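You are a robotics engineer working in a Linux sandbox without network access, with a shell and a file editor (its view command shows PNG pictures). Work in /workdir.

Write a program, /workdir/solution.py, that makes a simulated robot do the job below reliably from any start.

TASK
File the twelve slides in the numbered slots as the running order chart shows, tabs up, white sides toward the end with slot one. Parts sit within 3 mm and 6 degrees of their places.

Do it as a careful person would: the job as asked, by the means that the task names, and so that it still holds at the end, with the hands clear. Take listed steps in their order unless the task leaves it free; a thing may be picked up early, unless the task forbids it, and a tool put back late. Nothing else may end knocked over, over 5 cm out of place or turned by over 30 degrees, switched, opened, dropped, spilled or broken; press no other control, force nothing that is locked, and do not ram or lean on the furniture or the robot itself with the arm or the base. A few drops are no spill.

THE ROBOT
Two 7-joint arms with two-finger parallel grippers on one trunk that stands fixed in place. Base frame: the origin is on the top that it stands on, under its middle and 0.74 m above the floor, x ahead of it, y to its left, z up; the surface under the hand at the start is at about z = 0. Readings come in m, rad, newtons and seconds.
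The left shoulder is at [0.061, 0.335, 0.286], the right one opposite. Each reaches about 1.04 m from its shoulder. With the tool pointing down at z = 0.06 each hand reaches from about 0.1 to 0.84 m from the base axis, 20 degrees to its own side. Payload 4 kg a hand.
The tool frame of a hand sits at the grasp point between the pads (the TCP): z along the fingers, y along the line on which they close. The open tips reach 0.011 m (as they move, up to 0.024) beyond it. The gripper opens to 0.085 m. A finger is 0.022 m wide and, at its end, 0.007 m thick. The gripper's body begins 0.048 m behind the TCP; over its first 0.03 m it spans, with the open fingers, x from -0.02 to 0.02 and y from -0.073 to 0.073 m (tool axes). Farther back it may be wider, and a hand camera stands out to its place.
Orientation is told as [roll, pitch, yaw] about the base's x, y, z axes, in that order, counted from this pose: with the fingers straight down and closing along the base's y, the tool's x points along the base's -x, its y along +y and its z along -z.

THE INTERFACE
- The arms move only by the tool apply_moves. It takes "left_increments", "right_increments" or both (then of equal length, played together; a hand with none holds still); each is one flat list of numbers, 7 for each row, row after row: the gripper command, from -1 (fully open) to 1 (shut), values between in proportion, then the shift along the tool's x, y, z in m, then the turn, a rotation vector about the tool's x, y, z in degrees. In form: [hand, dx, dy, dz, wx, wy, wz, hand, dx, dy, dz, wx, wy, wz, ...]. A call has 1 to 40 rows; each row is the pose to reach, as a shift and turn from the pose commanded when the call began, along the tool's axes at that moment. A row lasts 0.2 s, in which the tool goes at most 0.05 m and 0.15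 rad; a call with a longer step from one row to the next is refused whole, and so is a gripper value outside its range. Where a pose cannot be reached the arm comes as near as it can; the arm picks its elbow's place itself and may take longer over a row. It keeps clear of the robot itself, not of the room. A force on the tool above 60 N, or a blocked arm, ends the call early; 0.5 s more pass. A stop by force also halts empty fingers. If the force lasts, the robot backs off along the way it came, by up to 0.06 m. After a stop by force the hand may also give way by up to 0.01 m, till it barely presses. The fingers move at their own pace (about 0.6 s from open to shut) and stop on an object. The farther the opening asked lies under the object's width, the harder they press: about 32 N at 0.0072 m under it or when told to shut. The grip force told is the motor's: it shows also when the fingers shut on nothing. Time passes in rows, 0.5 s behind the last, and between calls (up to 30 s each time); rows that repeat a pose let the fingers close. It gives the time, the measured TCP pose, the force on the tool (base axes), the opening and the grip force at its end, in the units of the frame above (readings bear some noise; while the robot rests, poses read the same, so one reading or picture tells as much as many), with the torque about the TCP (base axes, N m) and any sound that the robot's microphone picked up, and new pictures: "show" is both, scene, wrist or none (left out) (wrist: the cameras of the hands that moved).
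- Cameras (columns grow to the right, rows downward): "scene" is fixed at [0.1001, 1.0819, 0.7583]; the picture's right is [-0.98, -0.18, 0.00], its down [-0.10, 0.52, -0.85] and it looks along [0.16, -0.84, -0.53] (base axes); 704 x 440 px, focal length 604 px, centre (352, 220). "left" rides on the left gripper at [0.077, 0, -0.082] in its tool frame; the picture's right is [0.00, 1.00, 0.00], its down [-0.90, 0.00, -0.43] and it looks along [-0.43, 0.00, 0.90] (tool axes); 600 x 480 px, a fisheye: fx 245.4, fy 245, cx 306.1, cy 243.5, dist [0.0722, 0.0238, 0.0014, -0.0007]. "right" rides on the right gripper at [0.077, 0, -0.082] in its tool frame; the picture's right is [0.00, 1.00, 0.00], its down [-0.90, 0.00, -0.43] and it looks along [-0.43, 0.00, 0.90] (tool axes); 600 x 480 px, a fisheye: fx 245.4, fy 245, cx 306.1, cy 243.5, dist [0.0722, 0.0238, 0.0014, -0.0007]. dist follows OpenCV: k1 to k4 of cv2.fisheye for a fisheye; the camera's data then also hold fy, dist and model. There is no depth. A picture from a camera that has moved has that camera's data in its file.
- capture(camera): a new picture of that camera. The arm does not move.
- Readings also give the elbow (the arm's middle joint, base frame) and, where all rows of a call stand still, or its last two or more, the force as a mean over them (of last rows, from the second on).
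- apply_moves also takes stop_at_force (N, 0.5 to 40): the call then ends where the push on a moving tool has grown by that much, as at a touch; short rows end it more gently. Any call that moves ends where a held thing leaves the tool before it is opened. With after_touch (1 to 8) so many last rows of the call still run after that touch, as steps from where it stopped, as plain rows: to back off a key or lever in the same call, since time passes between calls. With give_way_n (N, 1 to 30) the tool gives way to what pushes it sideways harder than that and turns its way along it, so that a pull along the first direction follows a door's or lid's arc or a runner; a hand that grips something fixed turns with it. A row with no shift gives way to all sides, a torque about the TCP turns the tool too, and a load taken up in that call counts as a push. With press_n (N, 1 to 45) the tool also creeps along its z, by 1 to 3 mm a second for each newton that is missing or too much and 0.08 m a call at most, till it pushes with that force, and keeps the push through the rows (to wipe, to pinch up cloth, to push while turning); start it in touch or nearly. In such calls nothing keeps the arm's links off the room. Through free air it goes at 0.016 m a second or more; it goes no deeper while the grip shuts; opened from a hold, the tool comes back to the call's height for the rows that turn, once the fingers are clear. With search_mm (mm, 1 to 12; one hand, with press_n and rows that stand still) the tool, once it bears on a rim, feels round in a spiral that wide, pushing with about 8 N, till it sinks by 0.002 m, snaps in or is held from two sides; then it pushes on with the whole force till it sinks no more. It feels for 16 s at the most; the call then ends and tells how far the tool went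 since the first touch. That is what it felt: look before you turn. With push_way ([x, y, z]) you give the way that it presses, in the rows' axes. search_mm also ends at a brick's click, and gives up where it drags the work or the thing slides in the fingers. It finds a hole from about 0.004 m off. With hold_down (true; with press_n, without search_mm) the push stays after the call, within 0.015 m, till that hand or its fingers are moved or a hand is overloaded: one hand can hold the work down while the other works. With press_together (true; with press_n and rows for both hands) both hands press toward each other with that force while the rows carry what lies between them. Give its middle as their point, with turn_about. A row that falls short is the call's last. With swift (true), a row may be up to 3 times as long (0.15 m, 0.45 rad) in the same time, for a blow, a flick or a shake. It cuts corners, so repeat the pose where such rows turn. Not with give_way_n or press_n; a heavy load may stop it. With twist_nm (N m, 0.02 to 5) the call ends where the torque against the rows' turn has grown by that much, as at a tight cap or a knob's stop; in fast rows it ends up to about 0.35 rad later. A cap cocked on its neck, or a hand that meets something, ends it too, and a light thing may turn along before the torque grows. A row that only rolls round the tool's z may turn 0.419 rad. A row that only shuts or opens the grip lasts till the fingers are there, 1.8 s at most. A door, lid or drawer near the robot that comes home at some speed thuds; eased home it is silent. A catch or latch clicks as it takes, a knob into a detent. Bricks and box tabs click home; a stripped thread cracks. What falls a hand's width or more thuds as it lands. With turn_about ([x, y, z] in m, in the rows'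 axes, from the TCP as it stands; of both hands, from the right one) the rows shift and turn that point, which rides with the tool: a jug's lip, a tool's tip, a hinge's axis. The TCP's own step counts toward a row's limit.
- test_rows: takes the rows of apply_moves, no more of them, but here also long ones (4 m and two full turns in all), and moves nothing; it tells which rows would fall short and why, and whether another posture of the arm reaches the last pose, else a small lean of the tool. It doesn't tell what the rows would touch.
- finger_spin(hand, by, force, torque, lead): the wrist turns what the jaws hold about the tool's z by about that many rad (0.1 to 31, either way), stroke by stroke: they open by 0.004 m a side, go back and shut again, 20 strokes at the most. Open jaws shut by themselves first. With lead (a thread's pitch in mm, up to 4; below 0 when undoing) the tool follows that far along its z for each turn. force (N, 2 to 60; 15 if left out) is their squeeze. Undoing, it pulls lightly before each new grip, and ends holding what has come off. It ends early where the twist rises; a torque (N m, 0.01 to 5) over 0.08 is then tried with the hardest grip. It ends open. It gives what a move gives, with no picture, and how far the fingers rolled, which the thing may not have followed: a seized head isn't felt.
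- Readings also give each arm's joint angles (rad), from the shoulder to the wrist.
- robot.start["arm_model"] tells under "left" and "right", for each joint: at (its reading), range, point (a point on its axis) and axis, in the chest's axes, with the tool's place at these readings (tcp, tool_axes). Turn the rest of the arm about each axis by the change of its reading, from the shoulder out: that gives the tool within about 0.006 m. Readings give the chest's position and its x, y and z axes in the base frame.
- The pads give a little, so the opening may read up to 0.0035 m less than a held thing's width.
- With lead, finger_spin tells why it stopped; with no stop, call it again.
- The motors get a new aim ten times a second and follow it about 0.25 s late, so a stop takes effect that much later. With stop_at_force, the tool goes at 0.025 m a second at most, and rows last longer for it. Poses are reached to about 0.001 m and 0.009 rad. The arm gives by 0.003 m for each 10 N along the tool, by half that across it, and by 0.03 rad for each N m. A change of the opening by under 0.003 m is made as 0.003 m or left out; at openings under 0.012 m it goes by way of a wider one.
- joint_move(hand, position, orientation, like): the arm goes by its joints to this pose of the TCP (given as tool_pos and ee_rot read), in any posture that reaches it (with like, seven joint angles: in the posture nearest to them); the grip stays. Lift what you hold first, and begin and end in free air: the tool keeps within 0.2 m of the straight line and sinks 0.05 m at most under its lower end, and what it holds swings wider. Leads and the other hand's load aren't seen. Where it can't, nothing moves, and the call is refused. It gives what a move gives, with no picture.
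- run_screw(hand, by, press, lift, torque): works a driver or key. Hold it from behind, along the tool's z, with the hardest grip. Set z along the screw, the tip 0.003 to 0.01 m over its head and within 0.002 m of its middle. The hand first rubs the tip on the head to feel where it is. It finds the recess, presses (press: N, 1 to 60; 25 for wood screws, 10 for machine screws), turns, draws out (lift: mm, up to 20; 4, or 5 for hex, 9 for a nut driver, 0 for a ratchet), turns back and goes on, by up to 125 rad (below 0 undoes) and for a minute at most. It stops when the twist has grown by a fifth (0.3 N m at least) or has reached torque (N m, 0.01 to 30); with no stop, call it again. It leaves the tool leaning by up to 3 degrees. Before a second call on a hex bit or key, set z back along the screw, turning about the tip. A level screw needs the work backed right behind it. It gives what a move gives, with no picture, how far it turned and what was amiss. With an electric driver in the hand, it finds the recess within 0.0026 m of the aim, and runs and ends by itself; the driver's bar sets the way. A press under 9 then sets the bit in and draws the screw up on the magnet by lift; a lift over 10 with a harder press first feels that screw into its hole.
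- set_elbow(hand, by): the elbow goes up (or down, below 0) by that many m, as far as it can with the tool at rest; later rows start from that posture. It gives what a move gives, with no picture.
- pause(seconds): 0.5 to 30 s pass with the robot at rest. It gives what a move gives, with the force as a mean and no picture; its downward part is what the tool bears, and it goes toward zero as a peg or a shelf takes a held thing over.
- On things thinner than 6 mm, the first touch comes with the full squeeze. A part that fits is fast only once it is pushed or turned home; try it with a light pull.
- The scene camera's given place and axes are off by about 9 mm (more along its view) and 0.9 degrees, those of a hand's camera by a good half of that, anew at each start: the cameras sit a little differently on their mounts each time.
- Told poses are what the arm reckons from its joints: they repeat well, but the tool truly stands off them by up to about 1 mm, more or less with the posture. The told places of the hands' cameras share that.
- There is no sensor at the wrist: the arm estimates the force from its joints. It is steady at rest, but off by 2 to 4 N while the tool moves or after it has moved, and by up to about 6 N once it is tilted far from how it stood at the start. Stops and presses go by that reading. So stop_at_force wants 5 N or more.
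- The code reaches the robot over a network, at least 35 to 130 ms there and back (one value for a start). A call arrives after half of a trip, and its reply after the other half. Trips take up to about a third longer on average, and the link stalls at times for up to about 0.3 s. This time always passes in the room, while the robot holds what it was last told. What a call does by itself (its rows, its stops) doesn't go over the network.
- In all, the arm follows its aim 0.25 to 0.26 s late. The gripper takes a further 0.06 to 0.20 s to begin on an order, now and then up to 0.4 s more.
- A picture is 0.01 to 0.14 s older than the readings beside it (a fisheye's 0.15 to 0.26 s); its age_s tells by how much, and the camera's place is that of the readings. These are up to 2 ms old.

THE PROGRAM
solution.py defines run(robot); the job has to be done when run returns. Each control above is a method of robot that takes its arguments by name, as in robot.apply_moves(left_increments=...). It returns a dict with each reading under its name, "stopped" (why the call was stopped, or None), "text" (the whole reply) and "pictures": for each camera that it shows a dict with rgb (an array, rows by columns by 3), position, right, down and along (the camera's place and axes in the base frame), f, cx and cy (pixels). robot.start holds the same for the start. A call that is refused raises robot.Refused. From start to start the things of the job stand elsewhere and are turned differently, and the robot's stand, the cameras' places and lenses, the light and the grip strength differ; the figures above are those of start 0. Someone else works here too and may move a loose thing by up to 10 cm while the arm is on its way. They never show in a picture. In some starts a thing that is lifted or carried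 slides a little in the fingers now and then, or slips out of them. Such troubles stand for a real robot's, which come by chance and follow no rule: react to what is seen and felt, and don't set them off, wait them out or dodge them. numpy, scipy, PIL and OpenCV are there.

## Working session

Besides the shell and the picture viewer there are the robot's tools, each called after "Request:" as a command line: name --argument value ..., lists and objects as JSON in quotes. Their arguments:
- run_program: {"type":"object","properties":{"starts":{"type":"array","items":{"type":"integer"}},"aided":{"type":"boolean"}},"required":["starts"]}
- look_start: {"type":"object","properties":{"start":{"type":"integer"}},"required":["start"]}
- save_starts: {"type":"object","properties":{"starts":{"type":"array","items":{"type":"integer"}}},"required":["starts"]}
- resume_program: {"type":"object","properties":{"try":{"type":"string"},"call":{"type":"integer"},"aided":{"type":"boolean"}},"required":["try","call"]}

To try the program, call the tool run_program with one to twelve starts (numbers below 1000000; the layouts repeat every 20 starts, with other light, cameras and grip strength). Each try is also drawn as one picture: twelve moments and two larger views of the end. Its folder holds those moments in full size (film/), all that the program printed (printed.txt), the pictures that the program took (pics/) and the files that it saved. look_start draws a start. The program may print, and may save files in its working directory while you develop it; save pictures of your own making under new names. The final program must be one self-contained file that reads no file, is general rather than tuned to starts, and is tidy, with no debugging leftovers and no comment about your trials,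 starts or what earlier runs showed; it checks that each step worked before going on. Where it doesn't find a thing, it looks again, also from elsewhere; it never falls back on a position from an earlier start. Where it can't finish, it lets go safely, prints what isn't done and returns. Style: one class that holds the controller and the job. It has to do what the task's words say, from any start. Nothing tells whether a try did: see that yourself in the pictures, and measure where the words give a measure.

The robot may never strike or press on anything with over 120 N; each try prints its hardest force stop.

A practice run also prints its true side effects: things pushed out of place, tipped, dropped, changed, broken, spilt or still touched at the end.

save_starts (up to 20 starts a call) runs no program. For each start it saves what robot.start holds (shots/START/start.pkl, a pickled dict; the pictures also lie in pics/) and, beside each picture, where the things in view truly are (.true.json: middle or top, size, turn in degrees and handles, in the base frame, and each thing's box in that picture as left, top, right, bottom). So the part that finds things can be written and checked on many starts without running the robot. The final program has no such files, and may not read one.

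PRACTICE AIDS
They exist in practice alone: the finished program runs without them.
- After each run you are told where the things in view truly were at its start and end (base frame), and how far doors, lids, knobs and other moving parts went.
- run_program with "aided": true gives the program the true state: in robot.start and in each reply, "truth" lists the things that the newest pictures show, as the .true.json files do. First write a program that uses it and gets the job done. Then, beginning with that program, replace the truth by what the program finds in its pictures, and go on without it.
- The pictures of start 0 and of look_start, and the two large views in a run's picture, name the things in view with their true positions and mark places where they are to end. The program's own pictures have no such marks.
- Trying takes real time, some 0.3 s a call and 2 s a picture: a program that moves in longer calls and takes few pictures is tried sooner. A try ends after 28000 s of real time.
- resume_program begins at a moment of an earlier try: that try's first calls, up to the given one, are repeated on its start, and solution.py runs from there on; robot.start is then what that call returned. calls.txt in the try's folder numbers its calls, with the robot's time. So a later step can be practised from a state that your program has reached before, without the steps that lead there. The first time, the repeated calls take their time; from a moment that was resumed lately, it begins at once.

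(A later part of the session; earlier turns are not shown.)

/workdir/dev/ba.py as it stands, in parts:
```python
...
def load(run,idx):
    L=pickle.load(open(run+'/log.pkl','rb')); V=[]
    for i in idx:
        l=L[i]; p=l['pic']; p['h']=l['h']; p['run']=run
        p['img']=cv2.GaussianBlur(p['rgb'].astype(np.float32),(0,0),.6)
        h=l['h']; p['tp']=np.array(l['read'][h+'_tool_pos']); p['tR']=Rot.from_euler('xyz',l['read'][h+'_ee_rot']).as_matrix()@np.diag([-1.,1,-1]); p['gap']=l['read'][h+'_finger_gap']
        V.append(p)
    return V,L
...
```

Request:
run_program --starts '[18,28,3,10,9,26]' --aided true

```text
start 18: the program ran to its end; ended at 1969 s after 849 calls; force stops 0; side effects: none; picture: runs/034_start18/film.png
truly, at the start (base frame, m): slide file middle [0.217, -0.029, 0.019], turned 75.0 degrees; lightning slide middle [0.185, -0.364, 0.031], turned -78.0 degrees; rainbow slide middle [0.375, 0.049, 0.031], turned -102.0 degrees; sunset slide middle [0.248, -0.351, 0.055], turned -78.0 degrees; moon slide middle [0.454, 0.116, 0.055], turned -102.0 degrees; lighthouse slide middle [0.409, 0.209, 0.031], turned -102.0 degrees; mountain slide middle [0.232, -0.271, 0.055], turned -78.0 degrees; oak slide middle [0.437, 0.035, 0.055], turned -102.0 degrees; sailboat slide middle [0.265, -0.432, 0.055], turned -78.0 degrees; dunes slide middle [0.392, 0.129, 0.031], turned -102.0 degrees; barn slide middle [0.169, -0.284, 0.031], turned -78.0 degrees; bridge slide middle [0.471, 0.196, 0.055], turned -102.0 degrees; sunflower slide middle [0.202, -0.444, 0.031], turned -78.0 degrees; running order chart middle [0.619, -0.05, 0.133], turned -90.0 degrees; pen pot middle [0.64, -0.55, 0.049], turned -90.0 degrees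; viewing rack middle [0.423, 0.122, 0.02], turned -102.0 degrees
truly, at the end (base frame, m): slide file middle [0.217, -0.029, 0.019], turned 75.0 degrees; lightning slide middle [0.19, -0.091, 0.031], turned -15.0 degrees; rainbow slide middle [0.192, -0.083, 0.031], turned -15.0 degrees; sunset slide middle [0.194, -0.074, 0.031], turned -15.0 degrees; moon slide middle [0.196, -0.065, 0.031], turned -15.0 degrees; lighthouse slide middle [0.198, -0.057, 0.031], turned -15.0 degrees; mountain slide middle [0.201, -0.048, 0.031], turned -15.0 degrees; oak slide middle [0.203, -0.039, 0.031], turned -15.0 degrees; sailboat slide middle [0.205, -0.031, 0.031], turned -15.0 degrees; dunes slide middle [0.208, -0.022, 0.031], turned -15.0 degrees; barn slide middle [0.21, -0.013, 0.031], turned -15.0 degrees; bridge slide middle [0.213, -0.004, 0.031], turned -15.0 degrees; sunflower slide middle [0.214, 0.004, 0.031], turned -15.0 degrees; viewing rack middle [0.217, -0.358, 0.02], turned -78.0 degrees

start 28: the program ran to its end; ended at 1656 s after 840 calls; force stops 0; side effects: none; picture: runs/034_start28/film.png
truly, at the start (base frame, m): slide file middle [0.064, 0.151, 0.019], turned 81.0 degrees; lightning slide middle [0.13, -0.119, 0.031], turned -82.0 degrees; rainbow slide middle [0.277, 0.157, 0.031], turned -110.0 degrees; sunset slide middle [0.194, -0.11, 0.055], turned -82.0 degrees; moon slide middle [0.365, 0.213, 0.055], turned -110.0 degrees; lighthouse slide middle [0.332, 0.311, 0.031], turned -110.0 degrees; mountain slide middle [0.182, -0.029, 0.055], turned -82.0 degrees; oak slide middle [0.337, 0.135, 0.055], turned -110.0 degrees; sailboat slide middle [0.205, -0.191, 0.055], turned -82.0 degrees; dunes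 slide middle [0.304, 0.234, 0.031], turned -110.0 degrees; barn slide middle [0.118, -0.038, 0.031], turned -82.0 degrees; bridge slide middle [0.392, 0.29, 0.055], turned -110.0 degrees; sunflower slide middle [0.142, -0.2, 0.031], turned -82.0 degrees; viewing rack middle [0.335, 0.223, 0.02], turned -110.0 degrees; running order chart middle [0.564, 0.074, 0.133], turned -94.0 degrees; viewing rack middle [0.162, -0.114, 0.02], turned -82.0 degrees
truly, at the end (base frame, m): slide file middle [0.064, 0.151, 0.019], turned 81.0 degrees; lightning slide middle [0.043, 0.086, 0.031], turned -9.0 degrees; rainbow slide middle [0.044, 0.094, 0.031], turned -9.0 degrees; sunset slide middle [0.045, 0.104, 0.031], turned -9.0 degrees; moon slide middle [0.046, 0.113, 0.031], turned -9.0 degrees; lighthouse slide middle [0.048, 0.121, 0.031], turned -9.0 degrees; mountain slide middle [0.049, 0.131, 0.031], turned -9.0 degrees; oak slide middle [0.051, 0.139, 0.031], turned -9.0 degrees; sailboat slide middle [0.052, 0.148, 0.031], turned -9.0 degrees; dunes slide middle [0.054, 0.157, 0.031], turned -9.0 degrees; barn slide middle [0.056, 0.166, 0.031], turned -9.0 degrees; bridge slide middle [0.058, 0.174, 0.031], turned -9.0 degrees; sunflower slide middle [0.059, 0.184, 0.031], turned -9.0 degrees

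start 3: the program ran to its end; ended at 1245 s after 676 calls; force stops 0; side effects: none; picture: runs/034_start3/film.png
truly, at the start (base frame, m): slide file middle [0.406, -0.073, 0.019], turned -89.0 degrees; lightning slide middle [0.28, -0.373, 0.031], turned -71.0 degrees; rainbow slide middle [0.364, 0.119, 0.031], turned -108.0 degrees; sunset slide middle [0.34, -0.353, 0.055], turned -71.0 degrees; moon slide middle [0.451, 0.177, 0.055], turned -108.0 degrees; lighthouse slide middle [0.416, 0.275, 0.031], turned -108.0 degrees; mountain slide middle [0.314, -0.275, 0.055], turned -71.0 degrees; oak slide middle [0.425, 0.099, 0.055], turned -108.0 degrees; sailboat slide middle [0.367, -0.43, 0.055], turned -71.0 degrees; dunes slide middle [0.39, 0.197, 0.031], turned -108.0 degrees; barn slide middle [0.254, -0.295, 0.031], turned -71.0 degrees; bridge slide middle [0.477, 0.255, 0.055], turned -108.0 degrees; sunflower slide middle [0.306, -0.451, 0.031], turned -71.0 degrees; viewing rack middle [0.31, -0.363, 0.02], turned -71.0 degrees; pen pot middle [0.69, -0.55, 0.049], turned -90.0 degrees; running order chart middle [0.661, -0.089, 0.133], turned -97.0 degrees
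truly, at the end (base frame, m): slide file middle [0.406, -0.073, 0.019], turned -90.0 degrees; lightning slide middle [0.416, -0.005, 0.031], turned -180.0 degrees; rainbow slide middle [0.416, -0.014, 0.031], turned -180.0 degrees; sunset slide middle [0.416, -0.023, 0.031], turned -180.0 degrees; moon slide middle [0.416, -0.032, 0.031], turned -180.0 degrees; lighthouse slide middle [0.416, -0.041, 0.031], turned -180.0 degrees; mountain slide middle [0.416, -0.05, 0.031], turned -180.0 degrees; oak slide middle [0.417, -0.06, 0.031], turned -180.0 degrees; sailboat slide middle [0.417, -0.068, 0.031], turned -180.0 degrees; dunes slide middle [0.416, -0.077, 0.031], turned -180.0 degrees; barn slide middle [0.417, -0.086, 0.031], turned -179.0 degrees; bridge slide middle [0.416, -0.095, 0.031], turned -179.0 degrees; sunflower slide middle [0.417, -0.104, 0.031], turned -179.0 degrees; viewing rack middle [0.319, -0.36, 0.02], turned -70.0 degrees

start 10: the program ran to its end; ended at 562 s after 172 calls; force stops 0; side effects: none; picture: runs/034_start10/film.png
truly, at the start (base frame, m): slide file middle [0.212, 0.001, 0.019], turned 19.0 degrees; lightning slide middle [0.282, -0.327, 0.031], turned -55.0 degrees; rainbow slide middle [0.24, 0.216, 0.031], turned -112.0 degrees; sunset slide middle [0.335, -0.29, 0.055], turned -55.0 degrees; moon slide middle [0.33, 0.267, 0.055], turned -112.0 degrees; lighthouse slide middle [0.302, 0.368, 0.031], turned -112.0 degrees; mountain slide middle [0.289, -0.223, 0.055], turned -55.0 degrees; oak slide middle [0.299, 0.192, 0.055], turned -112.0 degrees; sailboat slide middle [0.382, -0.358, 0.055], turned -55.0 degrees; dunes slide middle [0.271, 0.292, 0.031], turned -112.0 degrees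; barn slide middle [0.236, -0.259, 0.031], turned -55.0 degrees; bridge slide middle [0.361, 0.343, 0.055], turned -112.0 degrees; sunflower slide middle [0.329, -0.394, 0.031], turned -55.0 degrees; running order chart middle [0.631, -0.117, 0.133], turned -80.0 degrees; viewing rack middle [0.309, -0.308, 0.02], turned -55.0 degrees; viewing rack middle [0.3, 0.28, 0.02], turned -112.0 degrees
truly, at the end (base frame, m): slide file middle [0.212, 0.001, 0.019], turned 19.0 degrees; lightning slide middle [0.319, -0.388, 0.041], turned 27.0 degrees; rainbow slide middle [0.24, 0.216, 0.031], turned -112.0 degrees; sunset slide middle [0.335, -0.29, 0.055], turned -55.0 degrees; moon slide middle [0.33, 0.267, 0.055], turned -112.0 degrees; lighthouse slide middle [0.302, 0.368, 0.031], turned -112.0 degrees; mountain slide middle [0.289, -0.223, 0.055], turned -55.0 degrees; oak slide middle [0.299, 0.192, 0.055], turned -112.0 degrees; sailboat slide middle [0.382, -0.358, 0.055], turned -55.0 degrees; dunes slide middle [0.271, 0.292, 0.031], turned -112.0 degrees; barn slide middle [0.236, -0.259, 0.031], turned -55.0 degrees; bridge slide middle [0.361, 0.343, 0.055], turned -112.0 degrees; sunflower slide middle [0.33, -0.393, 0.031], turned -55.0 degrees

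start 9: the program ran to its end; ended at 1355 s after 670 calls; force stops 0; side effects: none; picture: runs/034_start9/film.png
truly, at the start (base frame, m): slide file middle [0.224, -0.23, 0.019], turned 137.0 degrees; lightning slide middle [0.395, -0.152, 0.031], turned -94.0 degrees; rainbow slide middle [0.291, 0.228, 0.031], turned -66.0 degrees; sunset slide middle [0.459, -0.156, 0.055], turned -94.0 degrees; moon slide middle [0.317, 0.329, 0.055], turned -66.0 degrees; lighthouse slide middle [0.225, 0.378, 0.031], turned -66.0 degrees; mountain slide middle [0.464, -0.074, 0.055], turned -94.0 degrees; oak slide middle [0.35, 0.254, 0.055], turned -66.0 degrees; sailboat slide middle [0.454, -0.238, 0.055], turned -94.0 degrees; dunes slide middle [0.258, 0.303, 0.031], turned -66.0 degrees; barn slide middle [0.4, -0.07, 0.031], turned -94.0 degrees; bridge slide middle [0.283, 0.404, 0.055], turned -66.0 degrees; sunflower slide middle [0.39, -0.234, 0.031], turned -94.0 degrees; running order chart middle [0.653, 0.012, 0.133], turned -81.0 degrees; viewing rack middle [0.427, -0.154, 0.02], turned -94.0 degrees; viewing rack middle [0.287, 0.316, 0.02], turned -66.0 degrees
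truly, at the end (base frame, m): slide file middle [0.224, -0.23, 0.019], turned 137.0 degrees; lightning slide middle [0.266, -0.285, 0.031], turned 47.0 degrees; rainbow slide middle [0.259, -0.278, 0.031], turned 47.0 degrees; sunset slide middle [0.253, -0.272, 0.031], turned 47.0 degrees; moon slide middle [0.246, -0.266, 0.031], turned 47.0 degrees; lighthouse slide middle [0.24, -0.26, 0.031], turned 47.0 degrees; mountain slide middle [0.233, -0.254, 0.031], turned 47.0 degrees; oak slide middle [0.227, -0.247, 0.031], turned 47.0 degrees; sailboat slide middle [0.219, -0.242, 0.031], turned 47.0 degrees; dunes slide middle [0.213, -0.236, 0.031], turned 47.0 degrees; barn slide middle [0.206, -0.229, 0.031], turned 47.0 degrees; bridge slide middle [0.2, -0.223, 0.031], turned 47.0 degrees; sunflower slide middle [0.193, -0.216, 0.031], turned 47.0 degrees

start 26: the program ran to its end; ended at 1537 s after 803 calls; force stops 0; side effects: none; picture: runs/034_start26/film.png
truly, at the start (base frame, m): slide file middle [0.145, 0.055, 0.019], turned 104.0 degrees; lightning slide middle [0.295, -0.223, 0.031], turned -86.0 degrees; rainbow slide middle [0.364, 0.172, 0.031], turned -96.0 degrees; sunset slide middle [0.358, -0.218, 0.055], turned -86.0 degrees; moon slide middle [0.436, 0.247, 0.055], turned -96.0 degrees; lighthouse slide middle [0.381, 0.335, 0.031], turned -96.0 degrees; mountain slide middle [0.352, -0.137, 0.055], turned -86.0 degrees; oak slide middle [0.428, 0.165, 0.055], turned -96.0 degrees; sailboat slide middle [0.364, -0.3, 0.055], turned -86.0 degrees; dunes slide middle [0.373, 0.253, 0.031], turned -96.0 degrees; barn slide middle [0.289, -0.141, 0.031], turned -86.0 degrees; bridge slide middle [0.445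, 0.328, 0.055], turned -96.0 degrees; sunflower slide middle [0.301, -0.305, 0.031], turned -86.0 degrees; running order chart middle [0.598, -0.053, 0.133], turned -87.0 degrees; viewing rack middle [0.405, 0.25, 0.02], turned -96.0 degrees; viewing rack middle [0.326, -0.221, 0.02], turned -86.0 degrees
truly, at the end (base frame, m): slide file middle [0.145, 0.056, 0.019], turned 104.0 degrees; lightning slide middle [0.151, -0.012, 0.031], turned 14.0 degrees; rainbow slide middle [0.149, -0.003, 0.031], turned 14.0 degrees; sunset slide middle [0.146, 0.006, 0.031], turned 14.0 degrees; moon slide middle [0.145, 0.014, 0.031], turned 14.0 degrees; lighthouse slide middle [0.143, 0.023, 0.031], turned 14.0 degrees; mountain slide middle [0.14, 0.032, 0.031], turned 14.0 degrees; oak slide middle [0.138, 0.041, 0.031], turned 14.0 degrees; sailboat slide middle [0.136, 0.049, 0.031], turned 14.0 degrees; dunes slide middle [0.134, 0.058, 0.031], turned 14.0 degrees; barn slide middle [0.131, 0.067, 0.031], turned 14.0 degrees; bridge slide middle [0.13, 0.076, 0.031], turned 14.0 degrees; sunflower slide middle [0.127, 0.085, 0.031], turned 14.0 degrees
```

```bash
cd /workdir/dev; ./ev.sh 034 | grep -v "FORCED DROP row [0-9]* of [0-9]* call [0-9]*$\|err [012]$\|-> [01]\.[0-9]* \[" | cut -c1-120; grep -v "fit #\|test:" ../runs/034_start10/printed.txt | cut -c1-170 | sed -n 4,26p;  python3 - <<P
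import pickle
L=pickle.load(open('/workdir/runs/034_start10/log.pkl','rb'))
print([(i,k['camera'][0]) for i,(n,k,o) in enumerate(L) if n=='capture' and i>55][:14])
P
```

```text
== 034_start10
  FAIL 1 slide 1 could not be found call 172 true [0.319, -0.388, 0.041] yaw 27.0 tilt 90
  The job is not done: slide 1 could not be found. Slides not filed: [1, 2, 3, 4, 5, 6, 7, 8, 9, 10, 11, 12].
== 034_start18
  hold #54 ok 1 sh 0.33 best 0.47 d [0.1 -0.9 -0.1] [0.7 0.1 -0.4]
  PINCH call 486 left tool tilt 13 held True 
  [515] stop: held thing row 5
  [535] stop: held thing row 6
[620]  PICK call 618 left tool tilt 46 held False 
[649]  PICK call 647 left tool tilt 55 held False 
[666]  PICK call 664 left tool tilt 35 held False 
  [708] stop: held thing row 6
  [762] stop: held thing row 4
  All twelve slides are filed.
== 034_start26
  hold #120 ok 1 sh 0.33 best 0.53 d [-0. 0.3 -1.1] [-0.1 0.5 0.1]
  PINCH call 384 right tool tilt 14 held True 
  All twelve slides are filed.
== 034_start28
[656]  DRAG call 647 True to [0.18 -0.306 0.002]
  PICK call 713 left tool tilt 35 held False 
[778][783]  seat #839 0.00 lean 0 size 0.00 ok 1
  All twelve slides are filed.
== 034_start3
  hold #57 ok 1 sh 0.36 best 0.40 d [0.3 -0.5 0.3] [-0.1 0.5 -0.1]
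  PICK call 517 left tool tilt 52 held False 
[543]  DRAG call 541 True to [0.276 -0.403 0.017]
  [565] stop: held thing row 3
  PICK call 562 right tool tilt 22 held False 
[593][598]  All twelve slides are filed.
== 034_start9
[392]  PICK call 390 left tool tilt 5 held False 
  All twelve slides are filed.
   joint_move right
SLIDE 1 call 54 left white lean -10 t 96
   seat #56 0.76 lean 0 size 0.24 ok 1
   hold #63 ok 1 sh 0.99 best 0.93 d [0.  0.5 0.4] [-0.3  0.3 -0.3]
  insert file 1  call 65
  FORCED DROP row 3 of 14 call 65
   SOUND ['heard: thud']
Slide 1 slipped out of the fingers; looking for it.
   joint_move left
   inspect #75 guess 1.14 [ 0.287 -0.223  0.055] -> 0.60 [ 0.285 -0.225  0.054] x [-0.6 -0.4 -0.7]
   inspect #92 guess 1.04 [ 0.14  -0.013  0.024] -> 1.06 [ 0.143 -0.011  0.025] x [-0.9 -0.3 -0.3]
   inspect #118 guess 1.05 [ 0.337 -0.185  0.09 ] -> 1.10 [ 0.324 -0.197  0.078] x [-0.7 -0.5  0.4]
   inspect #130 guess 1.14 [ 0.144 -0.012  0.024] -> 1.05 [ 0.144 -0.012  0.024] x [-0.9 -0.4 -0.3]
   joint_move left
   inspect #143 guess 1.00 [0.188 0.012 0.069] -> 0.85 [0.178 0.012 0.073] x [ 0.3  0.1 -0.9]
  FAIL 1 slide 1 could not be found call 172 true [0.319, -0.388, 0.041] yaw 27.0 tilt 90 z [0.016, 0.066]
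The job is not done: slide 1 could not be found. Slides not filed: [1, 2, 3, 4, 5, 6, 7, 8, 9, 10, 11, 12].
  cpu 252.9 calls 173
                                                                                                                                                                          
[(56, 'l'), (63, 'l'), (72, 'r'), (75, 'r'), (79, 'r'), (82, 'r'), (86, 'r'), (89, 'r'), (92, 'r'), (96, 'l'), (99, 'l'), (102, 'l'), (106, 'r'), (109, 'r')]
```

```bash
cd /workdir/dev && ls && cat mk.sh && wc -l p1_geo.py p2_ctl.py p3_job.py && ls ../runs | tail -20
```

```text
ba.pkl
ba.py
ba2.py
base.py
bm.py
bm0.py
bv.py
bv2.py
c1.py
c2.py
c3.py
c4.py
cache
cf1.py
cf2.py
cf3.py
core.py
cv.py
devsol.py
e1.py
e2.py
e3.py
e4.py
e_.py
ed.py
ep.py
ev.sh
f1.py
f2.py
f3.py
f4.py
f5.py
fc.py
ft.py
ft2.py
ft3.py
g1.py
g2.py
g3.py
g4.py
g5.py
g6.py
g7.py
geo.py
h1.py
h2.py
h3.py
h4.py
h5.py
h6.py
hm.py
hv.py
i1.py
i2.py
i3.py
k1.py
k2.py
land.py
lay.py
ln.py
ln2.py
m1.py
mc.py
mc2.py
mc3.py
mem.py
mk.sh
mkviews.py
mont.py
ng.py
ok.py
old
p1_geo.py
p2_ctl.py
p3_job.py
pv.py
r1.py
r2.py
replay.py
rp.py
rs.py
sc.py
sc2.py
sc3.py
show.py
st.py
sv.py
t1.py
t2.py
t3.py
t4.py
t5.py
tail.py
tb.py
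tb2.py
tx.py
x_drop.py
x_move.py
x_probe.py
x_res.py
x_skip.py
zz.py
#!/bin/bash
cd /workdir/dev; cat p1_geo.py p2_ctl.py p3_job.py > core.py
if [ "$1" = final ]; then cp core.py ../solution.py; else cat core.py tail.py $1 > ../solution.py; fi
cat core.py tail.py > devsol.py; python3 -m py_compile ../solution.py; rm -rf ../__pycache__
  837 p1_geo.py
  415 p2_ctl.py
  566 p3_job.py
 1818 total
030_start0
030_start14
030_start16
030_start19
030_start5
030_start7
031_start5
032_start1
032_start11
032_start13
032_start2
032_start6
032_start8
033_start8
034_start10
034_start18
034_start26
034_start28
034_start3
034_start9
```

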